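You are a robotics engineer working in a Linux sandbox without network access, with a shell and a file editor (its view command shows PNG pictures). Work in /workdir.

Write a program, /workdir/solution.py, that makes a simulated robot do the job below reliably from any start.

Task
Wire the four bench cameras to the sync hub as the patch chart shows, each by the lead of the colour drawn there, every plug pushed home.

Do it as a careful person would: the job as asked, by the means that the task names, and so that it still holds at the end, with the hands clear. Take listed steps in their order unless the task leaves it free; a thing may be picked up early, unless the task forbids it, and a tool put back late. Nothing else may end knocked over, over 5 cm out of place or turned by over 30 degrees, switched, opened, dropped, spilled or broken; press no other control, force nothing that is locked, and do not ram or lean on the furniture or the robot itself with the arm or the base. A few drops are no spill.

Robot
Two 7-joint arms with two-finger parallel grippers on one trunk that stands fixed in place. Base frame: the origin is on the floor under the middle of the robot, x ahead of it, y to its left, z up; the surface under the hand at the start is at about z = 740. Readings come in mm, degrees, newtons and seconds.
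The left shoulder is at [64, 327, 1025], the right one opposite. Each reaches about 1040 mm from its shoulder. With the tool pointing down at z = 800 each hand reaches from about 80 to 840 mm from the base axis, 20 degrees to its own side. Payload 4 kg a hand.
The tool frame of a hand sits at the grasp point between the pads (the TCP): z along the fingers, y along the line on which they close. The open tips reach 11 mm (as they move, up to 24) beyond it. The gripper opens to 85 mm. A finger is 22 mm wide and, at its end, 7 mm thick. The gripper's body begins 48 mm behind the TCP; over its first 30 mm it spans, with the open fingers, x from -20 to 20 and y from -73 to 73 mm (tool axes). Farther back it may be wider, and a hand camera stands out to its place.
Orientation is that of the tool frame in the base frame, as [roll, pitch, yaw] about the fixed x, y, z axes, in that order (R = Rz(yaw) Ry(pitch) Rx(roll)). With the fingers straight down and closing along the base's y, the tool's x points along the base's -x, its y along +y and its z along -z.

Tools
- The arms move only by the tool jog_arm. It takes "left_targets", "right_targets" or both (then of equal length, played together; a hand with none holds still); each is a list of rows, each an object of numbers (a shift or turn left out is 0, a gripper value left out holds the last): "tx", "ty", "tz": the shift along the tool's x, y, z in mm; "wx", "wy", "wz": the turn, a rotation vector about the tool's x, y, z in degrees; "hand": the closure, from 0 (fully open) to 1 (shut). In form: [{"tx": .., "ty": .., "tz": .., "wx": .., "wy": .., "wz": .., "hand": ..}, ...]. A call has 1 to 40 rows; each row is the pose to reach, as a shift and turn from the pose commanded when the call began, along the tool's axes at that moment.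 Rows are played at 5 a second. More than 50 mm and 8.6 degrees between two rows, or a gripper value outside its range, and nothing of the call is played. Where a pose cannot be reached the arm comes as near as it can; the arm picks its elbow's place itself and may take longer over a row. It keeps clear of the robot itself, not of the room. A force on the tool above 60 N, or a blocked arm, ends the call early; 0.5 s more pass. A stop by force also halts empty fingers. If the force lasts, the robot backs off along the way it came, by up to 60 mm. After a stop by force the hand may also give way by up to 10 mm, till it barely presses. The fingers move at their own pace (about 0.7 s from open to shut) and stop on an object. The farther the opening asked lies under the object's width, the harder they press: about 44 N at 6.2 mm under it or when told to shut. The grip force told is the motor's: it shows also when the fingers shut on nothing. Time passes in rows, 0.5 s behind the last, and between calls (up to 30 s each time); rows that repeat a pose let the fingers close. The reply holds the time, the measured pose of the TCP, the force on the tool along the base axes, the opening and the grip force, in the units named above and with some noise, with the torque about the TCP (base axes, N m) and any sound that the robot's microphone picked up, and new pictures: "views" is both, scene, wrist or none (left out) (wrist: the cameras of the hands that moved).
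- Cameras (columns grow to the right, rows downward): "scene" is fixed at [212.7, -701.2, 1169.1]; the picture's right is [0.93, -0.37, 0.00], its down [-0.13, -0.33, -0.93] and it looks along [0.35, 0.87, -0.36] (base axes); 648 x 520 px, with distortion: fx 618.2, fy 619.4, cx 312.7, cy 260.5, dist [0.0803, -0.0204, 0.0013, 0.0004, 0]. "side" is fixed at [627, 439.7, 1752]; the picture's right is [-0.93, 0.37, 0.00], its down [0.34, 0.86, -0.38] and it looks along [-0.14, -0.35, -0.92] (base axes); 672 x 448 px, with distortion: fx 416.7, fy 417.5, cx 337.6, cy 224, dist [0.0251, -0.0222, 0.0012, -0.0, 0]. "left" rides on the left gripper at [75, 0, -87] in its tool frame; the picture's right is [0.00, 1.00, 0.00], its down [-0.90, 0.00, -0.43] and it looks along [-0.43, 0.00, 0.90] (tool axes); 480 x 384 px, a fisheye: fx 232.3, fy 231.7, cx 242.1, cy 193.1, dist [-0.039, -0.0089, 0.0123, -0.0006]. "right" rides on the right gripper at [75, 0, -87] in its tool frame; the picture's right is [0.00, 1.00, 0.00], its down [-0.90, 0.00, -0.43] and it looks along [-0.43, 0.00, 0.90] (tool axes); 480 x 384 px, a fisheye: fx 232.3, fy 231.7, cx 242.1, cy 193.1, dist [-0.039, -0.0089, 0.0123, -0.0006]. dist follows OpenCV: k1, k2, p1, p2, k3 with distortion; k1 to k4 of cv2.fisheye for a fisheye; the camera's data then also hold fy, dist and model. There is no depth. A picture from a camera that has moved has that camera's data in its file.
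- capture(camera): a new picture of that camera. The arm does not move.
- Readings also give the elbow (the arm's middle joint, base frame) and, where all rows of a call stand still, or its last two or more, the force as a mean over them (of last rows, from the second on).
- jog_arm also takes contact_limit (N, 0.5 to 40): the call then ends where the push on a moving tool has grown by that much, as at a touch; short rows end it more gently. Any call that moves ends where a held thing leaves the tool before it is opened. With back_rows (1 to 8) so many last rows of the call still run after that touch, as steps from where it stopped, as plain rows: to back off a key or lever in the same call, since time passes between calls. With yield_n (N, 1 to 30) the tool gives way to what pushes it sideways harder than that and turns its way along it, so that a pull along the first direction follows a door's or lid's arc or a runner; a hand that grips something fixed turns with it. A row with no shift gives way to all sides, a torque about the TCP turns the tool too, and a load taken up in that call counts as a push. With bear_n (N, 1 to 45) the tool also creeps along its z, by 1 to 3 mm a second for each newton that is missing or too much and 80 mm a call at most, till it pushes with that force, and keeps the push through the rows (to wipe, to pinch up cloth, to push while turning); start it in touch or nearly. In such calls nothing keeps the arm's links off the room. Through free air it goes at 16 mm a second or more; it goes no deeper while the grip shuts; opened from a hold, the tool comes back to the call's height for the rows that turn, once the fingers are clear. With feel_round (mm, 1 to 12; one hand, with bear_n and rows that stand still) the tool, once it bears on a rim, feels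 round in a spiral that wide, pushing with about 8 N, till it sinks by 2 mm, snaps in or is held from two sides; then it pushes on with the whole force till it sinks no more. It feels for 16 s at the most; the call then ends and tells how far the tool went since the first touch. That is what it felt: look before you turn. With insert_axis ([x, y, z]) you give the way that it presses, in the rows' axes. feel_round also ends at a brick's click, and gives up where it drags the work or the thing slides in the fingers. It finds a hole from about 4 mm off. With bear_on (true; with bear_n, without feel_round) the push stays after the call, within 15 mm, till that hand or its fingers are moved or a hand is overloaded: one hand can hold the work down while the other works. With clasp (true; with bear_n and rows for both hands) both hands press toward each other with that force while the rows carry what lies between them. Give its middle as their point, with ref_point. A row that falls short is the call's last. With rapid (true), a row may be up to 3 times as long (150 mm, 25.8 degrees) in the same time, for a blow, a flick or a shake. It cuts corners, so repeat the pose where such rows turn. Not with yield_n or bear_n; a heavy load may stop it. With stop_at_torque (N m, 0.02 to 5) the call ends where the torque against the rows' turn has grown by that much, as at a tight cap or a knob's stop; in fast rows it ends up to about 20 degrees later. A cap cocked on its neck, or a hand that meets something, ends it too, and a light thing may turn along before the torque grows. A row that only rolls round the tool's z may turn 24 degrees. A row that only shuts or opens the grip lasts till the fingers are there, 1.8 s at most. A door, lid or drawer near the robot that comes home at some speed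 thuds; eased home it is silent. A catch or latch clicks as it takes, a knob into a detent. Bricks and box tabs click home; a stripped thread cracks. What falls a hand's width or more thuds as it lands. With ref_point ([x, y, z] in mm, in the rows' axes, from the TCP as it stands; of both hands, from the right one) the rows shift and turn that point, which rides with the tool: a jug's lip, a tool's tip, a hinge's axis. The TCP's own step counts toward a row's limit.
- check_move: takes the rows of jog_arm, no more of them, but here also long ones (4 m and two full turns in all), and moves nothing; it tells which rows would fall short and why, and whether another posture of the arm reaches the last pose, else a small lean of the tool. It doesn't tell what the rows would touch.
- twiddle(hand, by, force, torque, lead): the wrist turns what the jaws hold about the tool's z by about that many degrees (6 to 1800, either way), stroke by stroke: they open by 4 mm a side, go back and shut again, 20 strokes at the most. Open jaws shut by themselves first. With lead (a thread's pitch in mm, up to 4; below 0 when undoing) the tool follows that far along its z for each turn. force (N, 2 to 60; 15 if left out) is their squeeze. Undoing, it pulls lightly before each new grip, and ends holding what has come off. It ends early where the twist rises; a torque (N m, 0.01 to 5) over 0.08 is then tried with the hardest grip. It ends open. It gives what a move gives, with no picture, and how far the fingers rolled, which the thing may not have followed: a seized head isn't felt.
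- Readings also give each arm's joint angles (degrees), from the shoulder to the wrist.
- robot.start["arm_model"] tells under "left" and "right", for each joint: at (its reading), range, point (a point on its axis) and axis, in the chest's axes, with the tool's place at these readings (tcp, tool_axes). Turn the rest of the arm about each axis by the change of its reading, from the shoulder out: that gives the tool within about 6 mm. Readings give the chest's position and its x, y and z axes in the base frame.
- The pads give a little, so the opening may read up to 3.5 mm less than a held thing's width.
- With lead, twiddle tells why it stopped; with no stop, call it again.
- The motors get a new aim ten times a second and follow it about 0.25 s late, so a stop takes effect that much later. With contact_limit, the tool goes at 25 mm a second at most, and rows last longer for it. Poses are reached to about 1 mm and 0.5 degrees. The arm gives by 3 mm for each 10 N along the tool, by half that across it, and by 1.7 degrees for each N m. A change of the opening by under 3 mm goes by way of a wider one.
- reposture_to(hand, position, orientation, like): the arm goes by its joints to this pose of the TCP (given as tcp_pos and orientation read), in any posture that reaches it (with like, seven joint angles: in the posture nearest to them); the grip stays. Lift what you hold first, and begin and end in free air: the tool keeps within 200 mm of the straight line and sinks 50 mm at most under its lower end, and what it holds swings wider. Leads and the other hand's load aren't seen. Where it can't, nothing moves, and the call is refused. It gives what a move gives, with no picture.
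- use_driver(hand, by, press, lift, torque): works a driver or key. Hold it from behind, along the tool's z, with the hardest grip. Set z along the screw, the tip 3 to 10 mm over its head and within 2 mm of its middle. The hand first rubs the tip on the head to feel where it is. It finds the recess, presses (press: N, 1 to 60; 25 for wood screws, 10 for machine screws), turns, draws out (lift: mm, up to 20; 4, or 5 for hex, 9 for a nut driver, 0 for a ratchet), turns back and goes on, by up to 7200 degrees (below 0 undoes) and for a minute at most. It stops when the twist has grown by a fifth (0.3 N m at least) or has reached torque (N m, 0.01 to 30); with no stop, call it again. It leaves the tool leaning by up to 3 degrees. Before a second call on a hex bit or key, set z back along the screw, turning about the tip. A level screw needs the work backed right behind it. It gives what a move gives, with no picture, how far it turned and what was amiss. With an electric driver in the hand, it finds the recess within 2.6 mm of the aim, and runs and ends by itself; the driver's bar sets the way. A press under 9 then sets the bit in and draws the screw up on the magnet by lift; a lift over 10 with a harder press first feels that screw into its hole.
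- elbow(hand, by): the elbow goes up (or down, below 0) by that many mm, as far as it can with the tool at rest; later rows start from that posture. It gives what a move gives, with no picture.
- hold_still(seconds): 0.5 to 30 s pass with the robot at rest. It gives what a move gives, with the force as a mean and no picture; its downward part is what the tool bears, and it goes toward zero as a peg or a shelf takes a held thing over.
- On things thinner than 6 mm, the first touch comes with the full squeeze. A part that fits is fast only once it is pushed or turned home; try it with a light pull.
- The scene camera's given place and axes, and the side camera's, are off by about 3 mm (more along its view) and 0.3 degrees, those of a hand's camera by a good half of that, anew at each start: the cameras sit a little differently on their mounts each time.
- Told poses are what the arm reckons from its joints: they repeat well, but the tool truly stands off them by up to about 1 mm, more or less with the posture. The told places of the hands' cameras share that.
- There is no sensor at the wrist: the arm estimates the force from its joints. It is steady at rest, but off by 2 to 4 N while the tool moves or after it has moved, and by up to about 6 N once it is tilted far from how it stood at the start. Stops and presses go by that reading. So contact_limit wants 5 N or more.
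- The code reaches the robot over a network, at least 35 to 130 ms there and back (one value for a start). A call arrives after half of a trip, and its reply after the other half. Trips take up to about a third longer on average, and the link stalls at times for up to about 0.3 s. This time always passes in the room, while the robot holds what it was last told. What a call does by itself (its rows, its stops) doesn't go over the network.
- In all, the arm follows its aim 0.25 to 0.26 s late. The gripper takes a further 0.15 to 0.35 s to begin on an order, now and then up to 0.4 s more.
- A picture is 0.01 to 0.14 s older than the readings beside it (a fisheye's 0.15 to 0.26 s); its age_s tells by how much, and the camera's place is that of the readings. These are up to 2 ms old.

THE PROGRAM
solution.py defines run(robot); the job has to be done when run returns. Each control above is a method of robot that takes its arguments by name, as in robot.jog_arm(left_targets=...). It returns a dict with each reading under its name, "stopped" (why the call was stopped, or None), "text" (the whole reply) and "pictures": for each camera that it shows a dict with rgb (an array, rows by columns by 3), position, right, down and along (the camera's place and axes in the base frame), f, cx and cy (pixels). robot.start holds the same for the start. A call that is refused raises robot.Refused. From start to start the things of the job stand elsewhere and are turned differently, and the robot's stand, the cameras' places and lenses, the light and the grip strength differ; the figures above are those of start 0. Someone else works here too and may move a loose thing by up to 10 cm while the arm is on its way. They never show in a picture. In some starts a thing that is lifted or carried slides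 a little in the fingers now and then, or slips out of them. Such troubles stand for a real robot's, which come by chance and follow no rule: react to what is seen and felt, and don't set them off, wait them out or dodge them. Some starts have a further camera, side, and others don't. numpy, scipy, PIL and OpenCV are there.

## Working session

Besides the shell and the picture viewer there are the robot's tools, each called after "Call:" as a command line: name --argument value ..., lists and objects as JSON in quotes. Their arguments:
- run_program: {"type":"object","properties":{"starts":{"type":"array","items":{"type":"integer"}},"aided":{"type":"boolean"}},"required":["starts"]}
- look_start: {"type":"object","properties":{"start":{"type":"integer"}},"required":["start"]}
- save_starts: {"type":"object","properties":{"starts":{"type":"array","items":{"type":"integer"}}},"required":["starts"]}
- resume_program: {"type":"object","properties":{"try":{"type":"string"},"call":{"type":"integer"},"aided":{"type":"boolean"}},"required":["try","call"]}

Start 0 reads:
t: 0.0
left_tcp_pos: [441.9, 316.9, 1075.6]
left_orientation: [-180.0, 0.1, -180.0]
left_contact_force: [0.0, 0.0, 0.0]
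left_moment: [0.0, 0.0, 0.0]
left_width: 85.2
left_grasp_force: 0.0
left_joint angles: [126.1, -41.9, 77.5, 91.7, 41.1, 97.0, 133.4]
left_elbow: [230.9, 546.8, 1342.0]
right_tcp_pos: [448.3, -103.3, 1077.6]
right_orientation: [180.0, 0.0, 179.9]
right_contact_force: [0.0, 0.0, 0.0]
right_moment: [0.0, 0.0, 0.0]
right_width: 85.2
right_grasp_force: 0.0
right_joint angles: [13.3, 21.1, -25.4, 76.7, 8.9, 84.1, 141.8]
right_elbow: [205.8, -302.0, 1418.1]
chest position: [0.0, 0.1, 1024.8]
chest axes: [[1.0, -0.0004, 0.0], [0.0004, 1.0, 0.0], [0.0, 0.0, 1.0]]
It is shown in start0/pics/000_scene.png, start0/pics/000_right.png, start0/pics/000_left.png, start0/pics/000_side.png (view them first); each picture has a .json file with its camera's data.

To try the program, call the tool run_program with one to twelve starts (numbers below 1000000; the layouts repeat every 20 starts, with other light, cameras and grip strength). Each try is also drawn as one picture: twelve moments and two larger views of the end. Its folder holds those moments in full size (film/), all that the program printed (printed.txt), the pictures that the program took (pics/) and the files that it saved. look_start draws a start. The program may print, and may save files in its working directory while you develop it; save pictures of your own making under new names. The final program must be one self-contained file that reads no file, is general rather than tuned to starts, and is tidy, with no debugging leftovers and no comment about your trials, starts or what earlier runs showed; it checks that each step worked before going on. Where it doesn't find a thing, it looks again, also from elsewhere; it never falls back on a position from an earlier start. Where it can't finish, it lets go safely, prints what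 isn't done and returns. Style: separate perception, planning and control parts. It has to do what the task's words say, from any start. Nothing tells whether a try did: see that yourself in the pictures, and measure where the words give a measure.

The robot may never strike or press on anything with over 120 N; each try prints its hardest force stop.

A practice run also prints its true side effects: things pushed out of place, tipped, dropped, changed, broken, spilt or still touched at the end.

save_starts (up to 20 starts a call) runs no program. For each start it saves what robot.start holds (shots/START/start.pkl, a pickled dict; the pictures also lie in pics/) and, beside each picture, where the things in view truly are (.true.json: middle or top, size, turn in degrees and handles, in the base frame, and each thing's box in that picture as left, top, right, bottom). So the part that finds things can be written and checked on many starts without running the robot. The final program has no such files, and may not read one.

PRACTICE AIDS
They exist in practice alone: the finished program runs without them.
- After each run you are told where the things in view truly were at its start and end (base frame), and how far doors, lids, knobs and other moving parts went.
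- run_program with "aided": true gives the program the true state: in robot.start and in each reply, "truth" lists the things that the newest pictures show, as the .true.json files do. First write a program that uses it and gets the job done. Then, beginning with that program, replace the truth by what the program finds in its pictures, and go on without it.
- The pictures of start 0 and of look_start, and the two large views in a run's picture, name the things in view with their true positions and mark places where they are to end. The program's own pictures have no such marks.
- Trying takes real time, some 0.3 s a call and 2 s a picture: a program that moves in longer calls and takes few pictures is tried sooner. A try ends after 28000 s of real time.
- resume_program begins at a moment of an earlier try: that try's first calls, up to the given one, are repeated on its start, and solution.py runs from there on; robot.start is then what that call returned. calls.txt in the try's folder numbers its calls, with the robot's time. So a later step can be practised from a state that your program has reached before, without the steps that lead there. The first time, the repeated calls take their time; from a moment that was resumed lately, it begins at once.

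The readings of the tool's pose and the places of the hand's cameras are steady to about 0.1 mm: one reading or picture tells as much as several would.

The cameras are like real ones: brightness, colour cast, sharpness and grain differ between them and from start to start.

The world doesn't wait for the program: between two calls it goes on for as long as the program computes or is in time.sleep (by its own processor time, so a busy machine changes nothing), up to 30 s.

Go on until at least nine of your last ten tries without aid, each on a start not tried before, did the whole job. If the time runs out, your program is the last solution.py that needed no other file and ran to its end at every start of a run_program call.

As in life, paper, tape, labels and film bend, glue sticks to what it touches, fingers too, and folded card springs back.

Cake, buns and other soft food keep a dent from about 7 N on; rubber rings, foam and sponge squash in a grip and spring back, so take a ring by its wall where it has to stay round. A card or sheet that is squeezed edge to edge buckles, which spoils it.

```bash
cd /workdir; ls -laR . | head -50; cat start0/pics/*.json; nproc; free -g; python3 -V
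```

```text
.:
total 16
drwxr-xr-x  4 agent agent 4096 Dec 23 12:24 .
drwxr-xr-x 22 root  root  4096 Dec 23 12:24 ..
drwxr-xr-x  2 agent agent 4096 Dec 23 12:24 pics
drwxr-xr-x  3 agent agent 4096 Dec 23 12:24 start0

./pics:
total 8
drwxr-xr-x 2 agent agent 4096 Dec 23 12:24 .
drwxr-xr-x 4 agent agent 4096 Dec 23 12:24 ..

./start0:
total 12
drwxr-xr-x 3 agent agent 4096 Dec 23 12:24 .
drwxr-xr-x 4 agent agent 4096 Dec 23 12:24 ..
drwxr-xr-x 2 agent agent 4096 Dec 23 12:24 pics

./start0/pics:
total 1380
drwxr-xr-x 2 agent agent   4096 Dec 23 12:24 .
drwxr-xr-x 3 agent agent   4096 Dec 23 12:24 ..
-rw-r--r-- 1 agent agent    268 Jan  1  1970 000_left.json
-rw-r--r-- 1 agent agent 236594 Jan  1  1970 000_left.png
-rw-r--r-- 1 agent agent    269 Jan  1  1970 000_right.json
-rw-r--r-- 1 agent agent 239183 Jan  1  1970 000_right.png
-rw-r--r-- 1 agent agent    273 Jan  1  1970 000_scene.json
-rw-r--r-- 1 agent agent 463459 Jan  1  1970 000_scene.png
-rw-r--r-- 1 agent agent    271 Jan  1  1970 000_side.json
-rw-r--r-- 1 agent agent 439252 Jan  1  1970 000_side.png
{"position": [367.1, 316.9, 1164.0], "right": [-0.0013, 1.0, 0.0007], "down": [0.9019, 0.0009, 0.432], "along": [0.432, 0.0012, -0.9019], "f": 232.3, "cx": 242.1, "cy": 193.1, "fy": 231.7, "dist": [-0.039, -0.0089, 0.0123, -0.0006], "model": "fisheye", "age_s": 0.244}{"position": [374.4, -103.8, 1165.1], "right": [0.0005, 1.0, 0.0013], "down": [0.9025, -0.001, 0.4306], "along": [0.4306, 0.001, -0.9025], "f": 232.3, "cx": 242.1, "cy": 193.1, "fy": 231.7, "dist": [-0.039, -0.0089, 0.0123, -0.0006], "model": "fisheye", "age_s": 0.209}{"position": [212.7, -701.2, 1169.1], "right": [0.928, -0.3725, 0.0], "down": [-0.1339, -0.3336, -0.9332], "along": [0.3476, 0.866, -0.3595], "f": 618.2, "cx": 312.7, "cy": 260.5, "fy":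 619.4, "dist": [0.0803, -0.0204, 0.0013, 0.0004, 0], "model": "radial", "age_s": 0.122}{"position": [627.0, 439.7, 1752.0], "right": [-0.9291, 0.3698, 0.0], "down": [0.3419, 0.8589, -0.3813], "along": [-0.141, -0.3542, -0.9245], "f": 416.7, "cx": 337.6, "cy": 224.0, "fy": 417.5, "dist": [0.0251, -0.0222, 0.0012, -0.0, 0], "model": "radial", "age_s": 0.102}2
               total        used        free      shared  buff/cache   available
Mem:               3           0           3           0           0           3
Swap:              0           0           0
Python 3.13.15
```

View /workdir/start0/pics/000_scene.png

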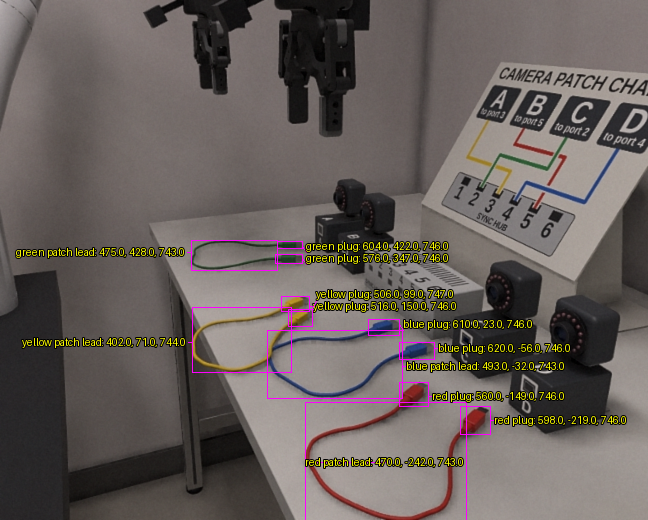

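View /workdir/start0/pics/000_right.png

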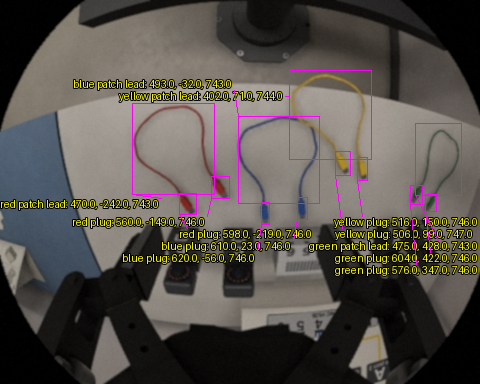

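View /workdir/start0/pics/000_left.png

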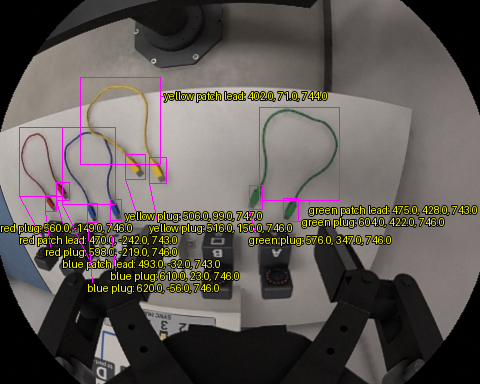

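View /workdir/start0/pics/000_side.png

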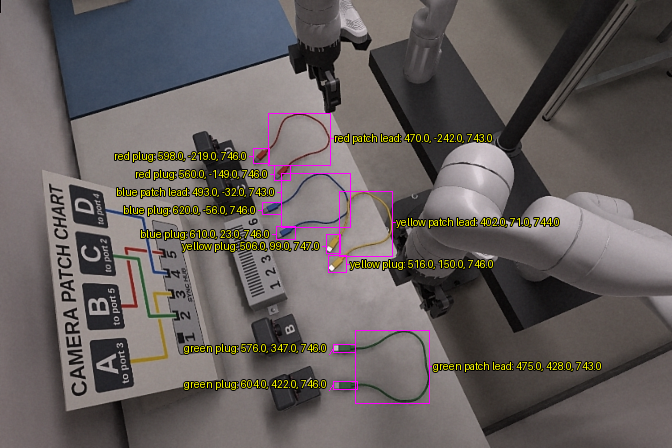

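Call:
save_starts --starts '[0,1,2,3,4,5,6,7,8,9,10,11,12,13,14,15,16,17,18,19]'

```text
shots/0: start.pkl, pics/000_scene.true.json, pics/000_right.true.json, pics/000_left.true.json, pics/000_side.true.json
shots/1: start.pkl, pics/000_scene.true.json, pics/000_right.true.json, pics/000_left.true.json, pics/000_side.true.json
shots/2: start.pkl, pics/000_scene.true.json, pics/000_right.true.json, pics/000_left.true.json, pics/000_side.true.json
shots/3: start.pkl, pics/000_scene.true.json, pics/000_right.true.json, pics/000_left.true.json, pics/000_side.true.json
shots/4: start.pkl, pics/000_scene.true.json, pics/000_right.true.json, pics/000_left.true.json, pics/000_side.true.json
shots/5: start.pkl, pics/000_scene.true.json, pics/000_right.true.json, pics/000_left.true.json, pics/000_side.true.json
shots/6: start.pkl, pics/000_scene.true.json, pics/000_right.true.json, pics/000_left.true.json, pics/000_side.true.json
shots/7: start.pkl, pics/000_scene.true.json, pics/000_right.true.json, pics/000_left.true.json, pics/000_side.true.json
shots/8: start.pkl, pics/000_scene.true.json, pics/000_right.true.json, pics/000_left.true.json, pics/000_side.true.json
shots/9: start.pkl, pics/000_scene.true.json, pics/000_right.true.json, pics/000_left.true.json, pics/000_side.true.json
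shots/10: start.pkl, pics/000_scene.true.json, pics/000_right.true.json, pics/000_left.true.json, pics/000_side.true.json
shots/11: start.pkl, pics/000_scene.true.json, pics/000_right.true.json, pics/000_left.true.json, pics/000_side.true.json
shots/12: start.pkl, pics/000_scene.true.json, pics/000_right.true.json, pics/000_left.true.json, pics/000_side.true.json
shots/13: start.pkl, pics/000_scene.true.json, pics/000_right.true.json, pics/000_left.true.json, pics/000_side.true.json
shots/14: start.pkl, pics/000_scene.true.json, pics/000_right.true.json, pics/000_left.true.json, pics/000_side.true.json
shots/15: start.pkl, pics/000_scene.true.json, pics/000_right.true.json, pics/000_left.true.json, pics/000_side.true.json
shots/16: start.pkl, pics/000_scene.true.json, pics/000_right.true.json, pics/000_left.true.json, pics/000_side.true.json
shots/17: start.pkl, pics/000_scene.true.json, pics/000_right.true.json, pics/000_left.true.json, pics/000_side.true.json
shots/18: start.pkl, pics/000_scene.true.json, pics/000_right.true.json, pics/000_left.true.json, pics/000_side.true.json
shots/19: start.pkl, pics/000_scene.true.json, pics/000_right.true.json, pics/000_left.true.json, pics/000_side.true.json
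```

```bash
cd /workdir; ls -R shots/0; cat shots/0/pics/000_side.true.json; echo; python3 -c "
import pickle
s=pickle.load(open('shots/0/start.pkl','rb'))
for k,v in s.items():
    if k=='pictures':
        for c,p in v.items(): print(c,{a:(b if a!='rgb' else b.shape) for a,b in p.items()})
    else: print(k,repr(v))
"; pip list 2>/dev/null
```

```text
shots/0:
pics
start.pkl

shots/0/pics:
000_left.json
000_left.png
000_left.true.json
000_right.json
000_right.png
000_right.true.json
000_scene.json
000_scene.png
000_scene.true.json
000_side.json
000_side.png
000_side.true.json
{"time_s": 0.0, "things": [{"name": "yellow patch lead", "centre": [402.0, 71.0, 744.0], "corners": [[367.0, -4.0, 743.0], [424.0, 2.0, 747.0], [494.0, 141.0, 746.0], [359.0, 127.0, 742.0]], "top_z": 747.0, "box": [339, 191, 392, 256]}, {"name": "yellow plug", "centre": [516.0, 150.0, 746.0], "size": [15.0, 13.0, 53.0], "yaw": -67.0, "tilt": 90, "foot_top_z": [740.0, 753.0], "box": [328, 255, 346, 272]}, {"name": "yellow plug", "centre": [506.0, 99.0, 747.0], "size": [15.0, 13.0, 53.0], "yaw": -55.0, "tilt": 89, "foot_top_z": [740.0, 753.0], "box": [326, 234, 340, 253]}, {"name": "red patch lead", "centre": [470.0, -242.0, 743.0], "corners": [[457.0, -318.0, 742.0], [576.0, -231.0, 746.0], [539.0, -160.0, 746.0], [400.0, -205.0, 742.0]], "top_z": 746.0, "box": [268, 113, 330, 165]}, {"name": "red plug", "centre": [560.0, -149.0, 746.0], "size": [15.0, 13.0, 53.0], "yaw": -62.0, "tilt": 90, "foot_top_z": [740.0, 753.0], "box": [274, 165, 290, 180]}, {"name": "red plug", "centre": [598.0, -219.0, 746.0], "size": [15.0, 13.0, 53.0], "yaw": -62.0, "tilt": 90, "foot_top_z": [740.0, 753.0], "box": [253, 148, 269, 163]}, {"name": "green patch lead", "centre": [475.0, 428.0, 743.0], "corners": [[553.0,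 355.0, 746.0], [581.0, 430.0, 746.0], [446.0, 500.0, 742.0], [406.0, 386.0, 742.0]], "top_z": 746.0, "box": [355, 330, 429, 403]}, {"name": "green plug", "centre": [604.0, 422.0, 746.0], "size": [15.0, 13.0, 53.0], "yaw": -111.0, "tilt": 90, "foot_top_z": [740.0, 753.0], "box": [333, 381, 357, 389]}, {"name": "green plug", "centre": [576.0, 347.0, 746.0], "size": [15.0, 13.0, 53.0], "yaw": -111.0, "tilt": 90, "foot_top_z": [740.0, 753.0], "box": [333, 344, 355, 352]}, {"name": "blue patch lead", "centre": [493.0, -32.0, 743.0], "corners": [[452.0, -99.0, 742.0], [596.0, -59.0, 746.0], [586.0, 19.0, 746.0], [432.0, 20.0, 742.0]], "top_z": 746.0, "box": [281, 173, 350, 227]}, {"name": "blue plug", "centre": [610.0, 23.0, 746.0], "size": [15.0, 13.0, 53.0], "yaw": -79.0, "tilt": 90, "foot_top_z": [740.0, 753.0], "box": [276, 226, 295, 239]}, {"name": "blue plug", "centre": [620.0, -56.0, 746.0], "size": [15.0, 13.0, 53.0], "yaw": -83.0, "tilt": 90, "foot_top_z": [740.0, 753.0], "box": [262, 202, 281, 214]}]}
stopped None
text 't: 0.0\nleft_tcp_pos: [441.9, 316.9, 1075.6]\nleft_orientation: [-180.0, 0.1, -180.0]\nleft_contact_force: [0.0, 0.0, 0.0]\nleft_moment: [0.0, 0.0, 0.0]\nleft_width: 85.2\nleft_grasp_force: 0.0\nleft_joint angles: [126.1, -41.9, 77.5, 91.7, 41.1, 97.0, 133.4]\nleft_elbow: [230.9, 546.8, 1342.0]\nright_tcp_pos: [448.3, -103.3, 1077.6]\nright_orientation: [180.0, 0.0, 179.9]\nright_contact_force: [0.0, 0.0, 0.0]\nright_moment: [0.0, 0.0, 0.0]\nright_width: 85.2\nright_grasp_force: 0.0\nright_joint angles: [13.3, 21.1, -25.4, 76.7, 8.9, 84.1, 141.8]\nright_elbow: [205.8, -302.0, 1418.1]\nchest position: [0.0, 0.1, 1024.8]\nchest axes: [[1.0, -0.0004, 0.0], [0.0004, 1.0, 0.0], [0.0, 0.0, 1.0]]'
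t 0.0
left_tcp_pos [441.9, 316.9, 1075.6]
left_orientation [-180.0, 0.1, -180.0]
left_contact_force [0.0, 0.0, 0.0]
left_moment [0.0, 0.0, 0.0]
left_width 85.2
left_grasp_force 0.0
left_joint angles [126.1, -41.9, 77.5, 91.7, 41.1, 97.0, 133.4]
left_elbow [230.9, 546.8, 1342.0]
right_tcp_pos [448.3, -103.3, 1077.6]
right_orientation [180.0, 0.0, 179.9]
right_contact_force [0.0, 0.0, 0.0]
right_moment [0.0, 0.0, 0.0]
right_width 85.2
right_grasp_force 0.0
right_joint angles [13.3, 21.1, -25.4, 76.7, 8.9, 84.1, 141.8]
right_elbow [205.8, -302.0, 1418.1]
chest position [0.0, 0.1, 1024.8]
chest axes [[1.0, -0.0004, 0.0], [0.0004, 1.0, 0.0], [0.0, 0.0, 1.0]]
scene {'position': array([ 212.7, -701.2, 1169.1]), 'right': array([ 0.928 , -0.3725,  0.    ]), 'down': array([-0.1339, -0.3336, -0.9332]), 'along': array([ 0.3476,  0.866 , -0.3595]), 'f': 618.2, 'cx': 312.7, 'cy': 260.5, 'fy': 619.4, 'dist': array([ 0.0803, -0.0204,  0.0013,  0.0004,  0.    ]), 'model': 'radial', 'age_s': 0.122, 'rgb': (520, 648, 3)}
right {'position': array([ 374.4, -103.8, 1165.1]), 'right': array([5.0e-04, 1.0e+00, 1.3e-03]), 'down': array([ 0.9025, -0.001 ,  0.4306]), 'along': array([ 0.4306,  0.001 , -0.9025]), 'f': 232.3, 'cx': 242.1, 'cy': 193.1, 'fy': 231.7, 'dist': array([-0.039 , -0.0089,  0.0123, -0.0006]), 'model': 'fisheye', 'age_s': 0.209, 'rgb': (384, 480, 3)}
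left {'position': array([ 367.1,  316.9, 1164. ]), 'right': array([-1.3e-03,  1.0e+00,  7.0e-04]), 'down': array([9.019e-01, 9.000e-04, 4.320e-01]), 'along': array([ 0.432 ,  0.0012, -0.9019]), 'f': 232.3, 'cx': 242.1, 'cy': 193.1, 'fy': 231.7, 'dist': array([-0.039 , -0.0089,  0.0123, -0.0006]), 'model': 'fisheye', 'age_s': 0.244, 'rgb': (384, 480, 3)}
side {'position': array([ 627. ,  439.7, 1752. ]), 'right': array([-0.9291,  0.3698,  0.    ]), 'down': array([ 0.3419,  0.8589, -0.3813]), 'along': array([-0.141 , -0.3542, -0.9245]), 'f': 416.7, 'cx': 337.6, 'cy': 224.0, 'fy': 417.5, 'dist': array([ 0.0251, -0.0222,  0.0012, -0.    ,  0.    ]), 'model': 'radial', 'age_s': 0.102, 'rgb': (448, 672, 3)}
arm_model {'left': {'at': [126.09, -41.85, 77.48, 91.65, 41.07, 96.99, 133.37], 'range': [[-175.0, 175.0], [-126.0, 126.0], [-175.0, 175.0], [2.0, 145.0], [-175.0, 175.0], [-117.0, 117.0], [-175.0, 175.0]], 'point': [[60.0, 330.0, -128.4], [64.3, 326.8, 0.0], [152.2, 436.5, 156.7], [231.0, 547.0, 317.6], [369.3, 393.8, 347.4], [441.5, 317.4, 360.4], [441.6, 317.2, 193.0]], 'axis': [[0.0, 0.0, -1.0], [0.8081, -0.589, 0.0], [0.393, 0.5392, 0.7449], [0.6036, 0.4599, -0.6513], [0.6821, -0.7208, 0.1232], [0.7263, 0.6874, 0.0009], [0.0017, -0.0004, -1.0]], 'slides': [False, False, False, False, False, False, False], 'tcp': [441.9, 317.1, 50.9], 'tool_axes': [[-1.0, -0.001, -0.0017], [-0.001, 1.0, -0.0004], [0.0017, -0.0004, -1.0]]}, 'right': {'at': [13.32, 21.09, -25.42, 76.74, 8.94, 84.1, 141.81], 'range': [[-175.0, 175.0], [-126.0, 126.0], [-175.0, 175.0], [2.0, 145.0], [-175.0, 175.0], [-117.0, 117.0], [-175.0, 175.0]], 'point': [[60.0, -330.0, -128.4], [61.2, -335.2, 0.0], [136.4, -324.0, 196.3], [206.3, -301.5, 393.6], [365.5, -168.5, 373.2], [448.2, -103.2, 362.4], [448.2,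 -103.1, 194.9]], 'axis': [[0.0, 0.0, 1.0], [-0.2303, 0.9731, 0.0], [-0.3502, -0.0829, -0.933], [-0.5977, 0.7867, 0.1545], [-0.7823, -0.6145, 0.1024], [-0.6177, 0.7864, 0.0], [-0.0004, -0.0002, 1.0]], 'slides': [False, False, False, False, False, False, False], 'tcp': [448.2, -103.0, 52.9], 'tool_axes': [[-1.0, 0.0007, -0.0004], [0.0007, 1.0, 0.0002], [0.0004, 0.0002, -1.0]]}}
```

View /workdir/view/scene0.png

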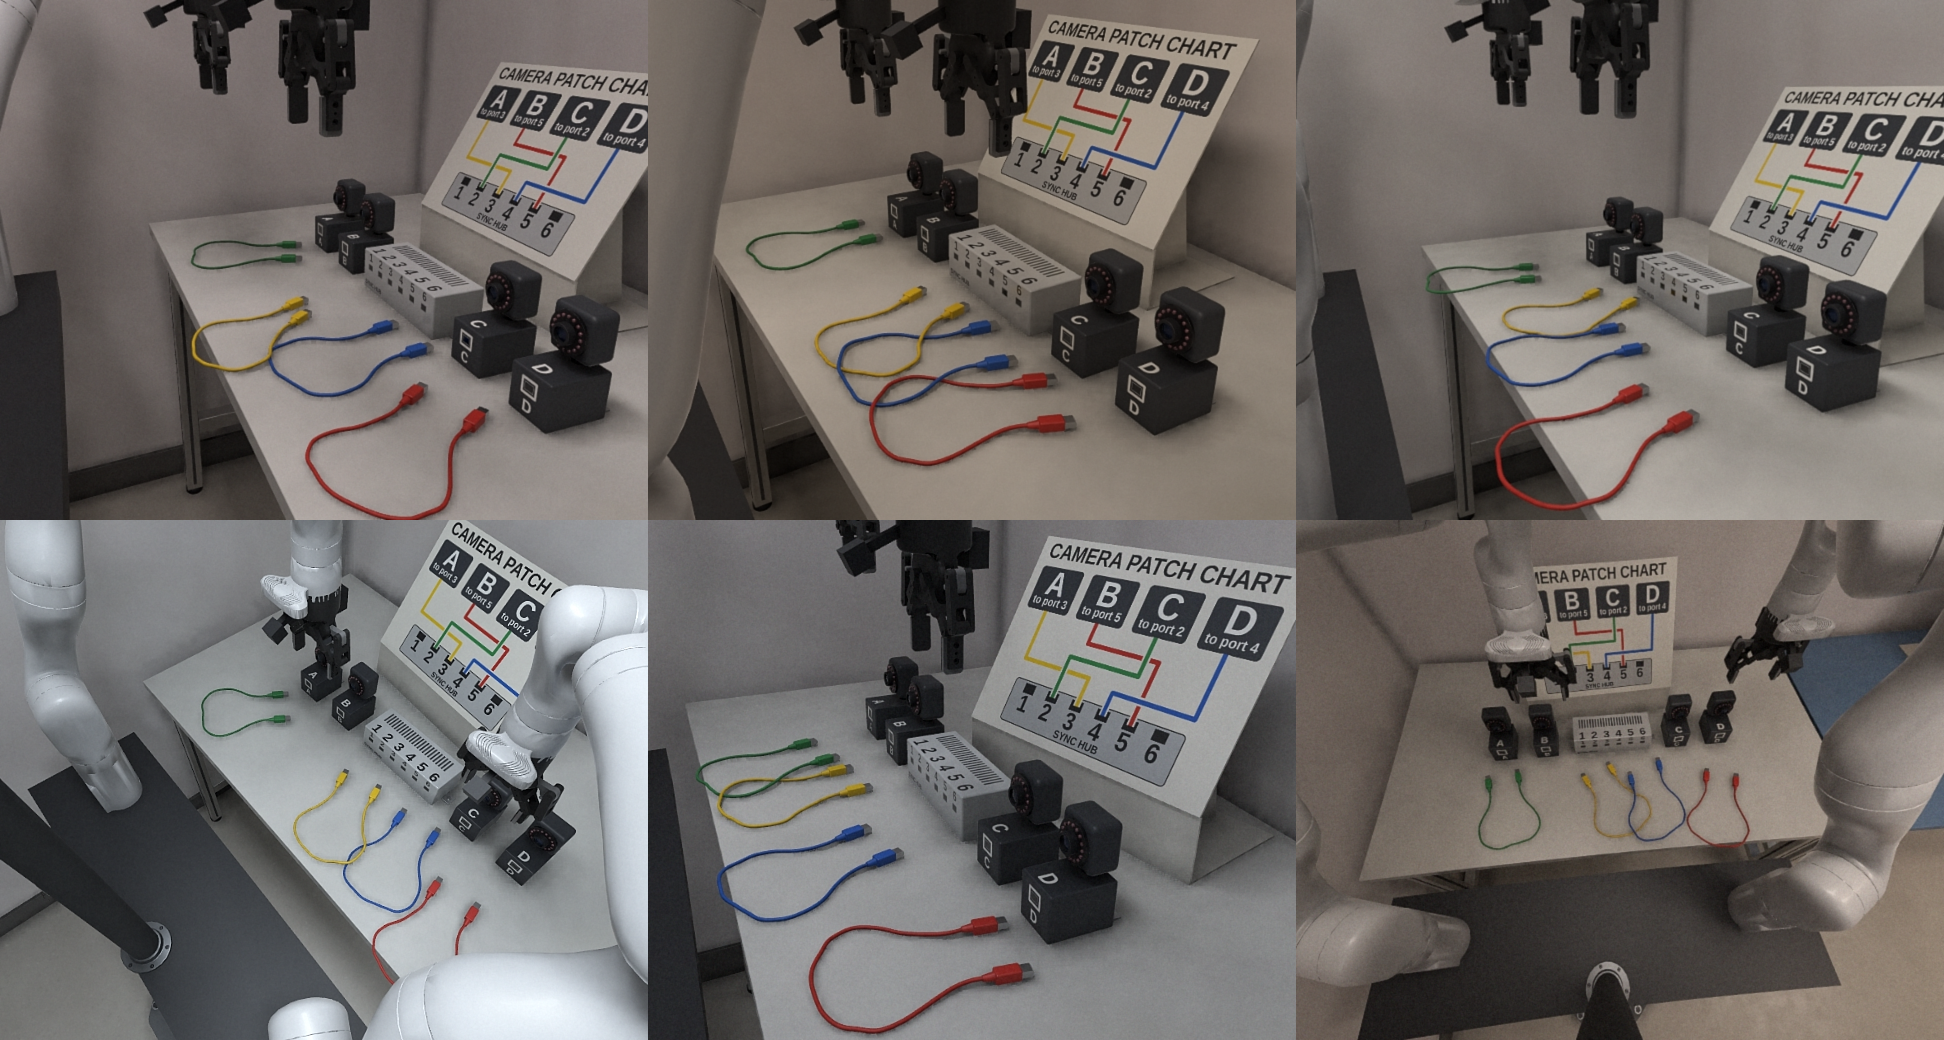

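View /workdir/view/scene1.png

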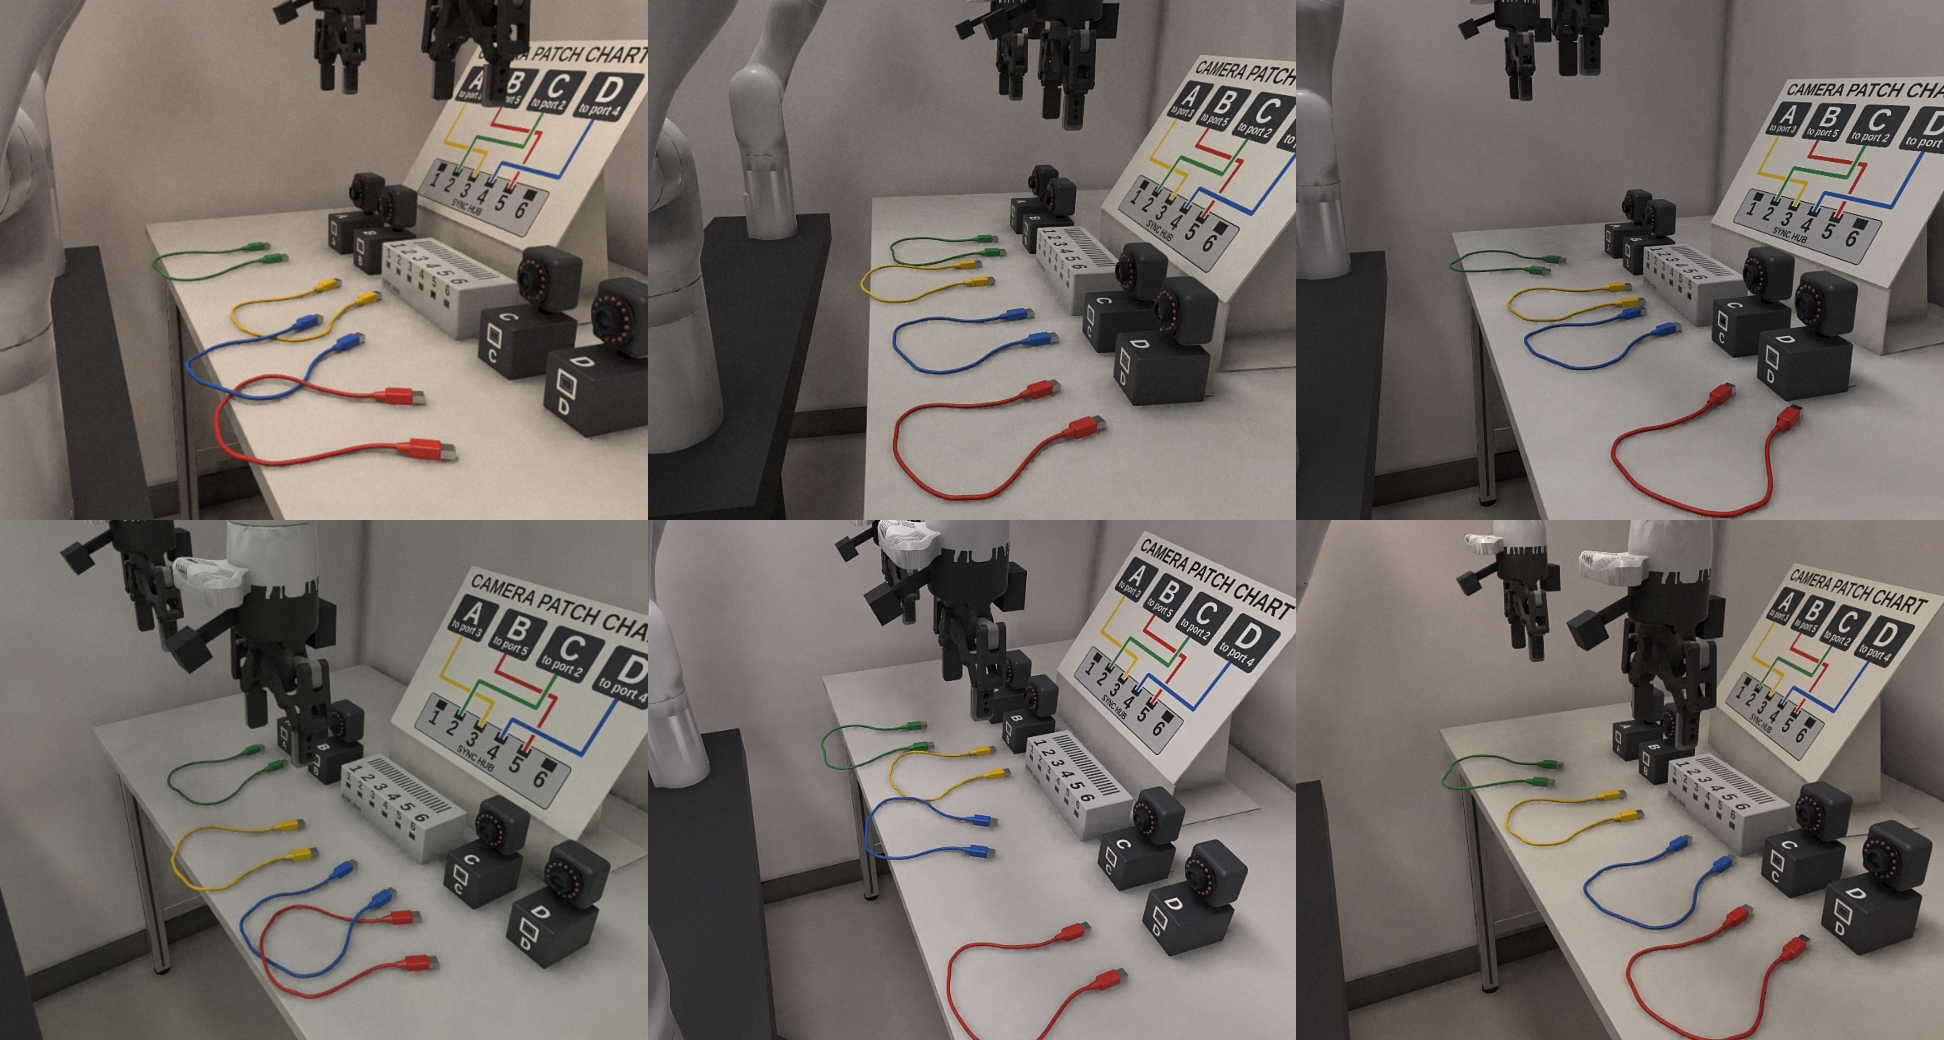

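View /workdir/view/scene2.png

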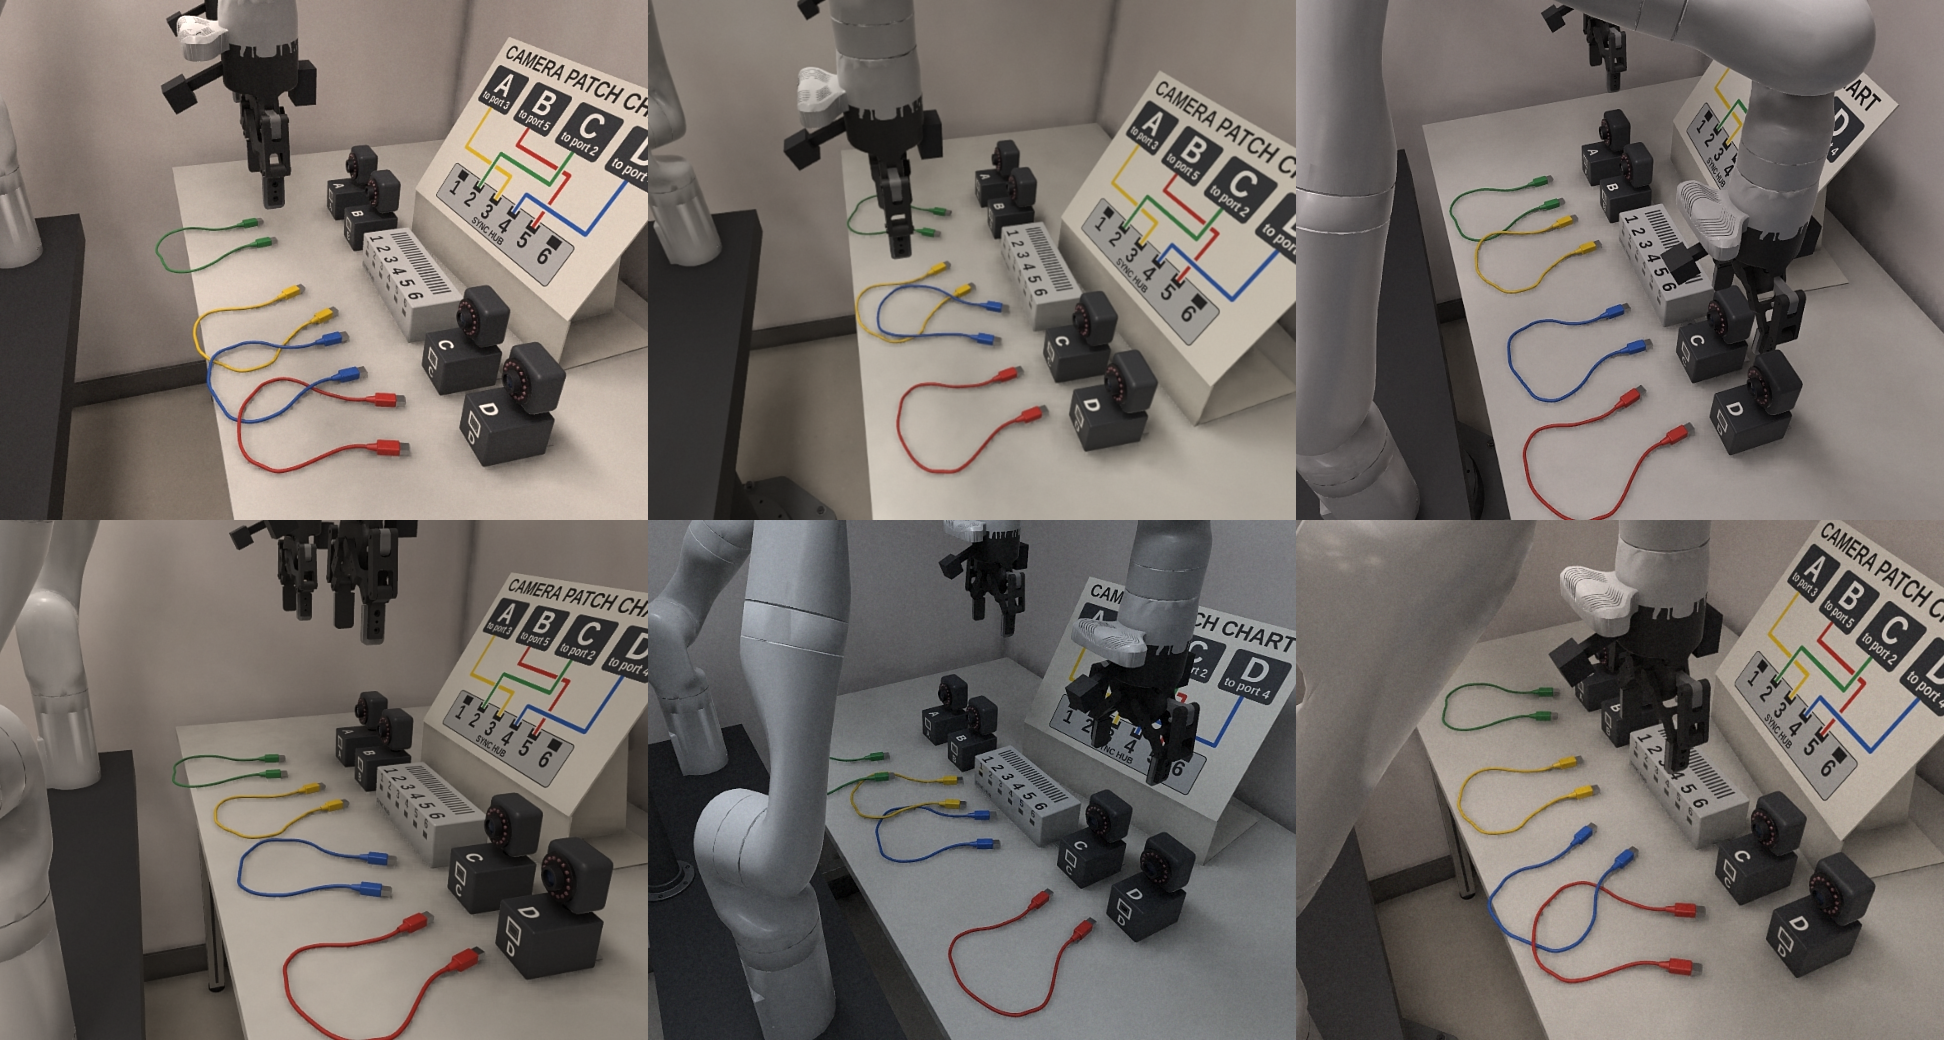

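```bash
cd /workdir; cat > dev/truth.py <<'E'
import json,glob,pickle,cv2,numpy as np
names=set()
for i in range(20):
    seen={}
    for f in glob.glob(f'shots/{i}/pics/*.true.json'):
        for t in json.load(open(f))['things']:
            names.add(t['name'])
            if 'plug' in t['name']: seen[(t['name'],tuple(t['centre']))]=t
    print(i,' | '.join(f"{k[0][0]} {int(k[1][0])},{int(k[1][1])},{int(k[1][2])} {int(t['yaw']+90)} t{t['tilt']}" for k,t in sorted(seen.items())))
print(names)
S=[pickle.load(open(f'shots/{i}/start.pkl','rb')) for i in range(20)]
for k in range(2):
    ims=[cv2.resize(S[i]['pictures']['side']['rgb'],(672,448)) for i in range(k*9,k*9+9)]
    cv2.imwrite(f'view/side{k}.png',np.vstack([np.hstack(ims[:3]),np.hstack(ims[3:6]),np.hstack(ims[6:])])[...,::-1])
E
python3 dev/truth.py
```

```text
0 b 610,23,746 11 t90 | b 620,-56,746 7 t90 | g 576,347,746 -21 t90 | g 604,422,746 -21 t90 | r 560,-149,746 28 t90 | r 598,-219,746 28 t90 | y 506,99,747 35 t89 | y 516,150,746 23 t90
1 b 486,-68,747 -12 t87 | b 513,15,746 -9 t90 | g 500,373,746 0 t90 | g 500,453,746 0 t90 | r 474,-197,746 -22 t90 | r 505,-123,746 -20 t90 | y 476,146,746 23 t90 | y 505,73,747 20 t87
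2 b 486,-132,746 -1 t90 | b 488,-52,746 -1 t90 | g 451,233,746 -16 t90 | g 473,310,746 -16 t90 | r 427,-240,746 15 t90 | r 448,-317,746 15 t90 | y 528,103,746 28 t90 | y 566,32,746 28 t90
3 b 483,-108,746 13 t90 | b 503,-185,746 14 t90 | g 454,271,746 -34 t90 | g 499,337,746 -34 t90 | r 425,-259,746 12 t90 | r 441,-337,746 12 t90 | y 455,44,746 22 t90 | y 484,-32,746 21 t90
4 b 380,43,746 15 t90 | b 400,-34,746 15 t90 | g 381,380,746 14 t90 | g 401,297,747 17 t88 | r 448,-290,746 -8 t90 | r 459,-211,746 -8 t90 | y 410,249,746 6 t90 | y 419,169,746 6 t90
5 b 409,-111,747 4 t89 | b 449,-198,746 1 t90 | g 434,282,746 10 t90 | g 448,203,746 10 t90 | r 376,-399,746 -19 t90 | r 400,-323,746 -16 t90 | y 418,14,746 23 t90 | y 449,-60,746 23 t90
6 b 401,-25,747 28 t88 | b 428,-100,746 26 t90 | g 429,341,746 6 t90 | g 438,261,746 6 t90 | r 405,-338,746 -28 t90 | r 426,-243,747 -24 t90 | y 478,104,746 25 t90 | y 512,31,746 25 t90
7 b 478,-126,746 11 t90 | b 493,-204,746 11 t90 | g 489,142,746 0 t90 | g 489,222,746 0 t90 | r 462,-325,746 20 t90 | r 489,-400,746 20 t90 | y 433,85,746 7 t90 | y 443,6,746 7 t90
8 b 534,-61,746 19 t90 | b 560,-137,746 19 t90 | g 440,207,746 -36 t90 | g 487,272,746 -36 t90 | r 542,-335,746 33 t90 | r 587,-402,746 33 t90 | y 548,-13,746 -4 t90 | y 553,67,746 -4 t90
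9 b 602,-31,746 11 t90 | b 613,-112,747 12 t87 | g 655,371,746 7 t90 | g 664,292,746 7 t90 | r 580,-227,746 -26 t90 | r 613,-155,746 -25 t90 | y 567,33,746 -16 t90 | y 589,110,746 -16 t90
10 b 495,-51,746 -30 t90 | b 527,17,746 -31 t90 | g 495,268,746 -7 t90 | g 504,347,746 -7 t90 | r 559,-240,746 4 t90 | r 565,-320,746 4 t90 | y 601,133,746 -4 t90 | y 605,213,746 -3 t90
11 b 644,-17,746 21 t90 | b 672,-92,746 21 t90 | g 523,278,746 -32 t90 | g 566,345,746 -32 t90 | r 622,-201,746 19 t90 | r 647,-277,746 19 t90 | y 613,95,746 -4 t90 | y 619,174,746 -4 t90
12 b 549,-48,747 7 t88 | b 551,-127,747 6 t88 | g 491,333,746 8 t90 | g 502,253,746 8 t90 | r 559,-261,746 -18 t90 | r 584,-185,746 -18 t90 | y 516,85,746 22 t90 | y 552,10,746 23 t90
13 b 574,-33,746 -25 t90 | b 609,39,746 -25 t90 | g 528,286,746 -28 t90 | g 565,357,746 -28 t90 | r 591,-113,746 10 t90 | r 605,-192,746 10 t90 | y 528,166,746 25 t90 | y 562,93,746 25 t90
14 b 446,-126,746 6 t90 | b 453,-205,746 1 t90 | g 415,252,746 7 t90 | g 418,174,746 6 t90 | r 412,-287,746 18 t90 | r 454,-363,746 11 t90 | y 428,116,746 11 t90 | y 448,34,746 9 t90
15 b 459,-165,746 -27 t90 | b 495,-94,746 -27 t90 | g 416,250,746 -10 t90 | g 430,329,746 -10 t90 | r 484,-246,746 19 t90 | r 510,-322,746 19 t90 | y 468,168,746 14 t90 | y 487,90,746 13 t90
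16 b 431,-180,746 -28 t90 | b 469,-109,746 -28 t90 | g 356,97,747 -16 t89 | g 378,172,746 -16 t90 | r 437,-332,746 14 t90 | r 457,-410,746 14 t90 | y 437,-53,747 -31 t88 | y 472,19,746 -27 t90
17 b 471,-84,746 25 t90 | b 505,-153,747 24 t88 | g 528,226,746 -25 t90 | g 562,299,746 -25 t90 | r 489,-341,746 -33 t90 | r 538,-270,746 -30 t90 | y 510,3,746 -4 t90 | y 516,83,746 -4 t90
18 b 611,-74,746 -14 t90 | b 631,4,746 -14 t90 | g 649,280,746 6 t90 | g 658,201,746 6 t90 | r 592,-201,746 7 t90 | r 602,-281,746 7 t90 | y 552,139,746 35 t90 | y 595,73,747 30 t88
19 b 546,-210,746 -3 t90 | b 551,-130,746 -3 t90 | g 584,238,746 -6 t90 | g 593,318,746 -6 t90 | r 565,-339,746 -36 t90 | r 611,-273,746 -36 t90 | y 590,56,746 -15 t90 | y 610,133,746 -15 t90
{'yellow patch lead', 'green patch lead', 'red plug', 'patch chart', 'red patch lead', 'yellow plug', 'blue plug', 'green plug', 'blue patch lead'}
```

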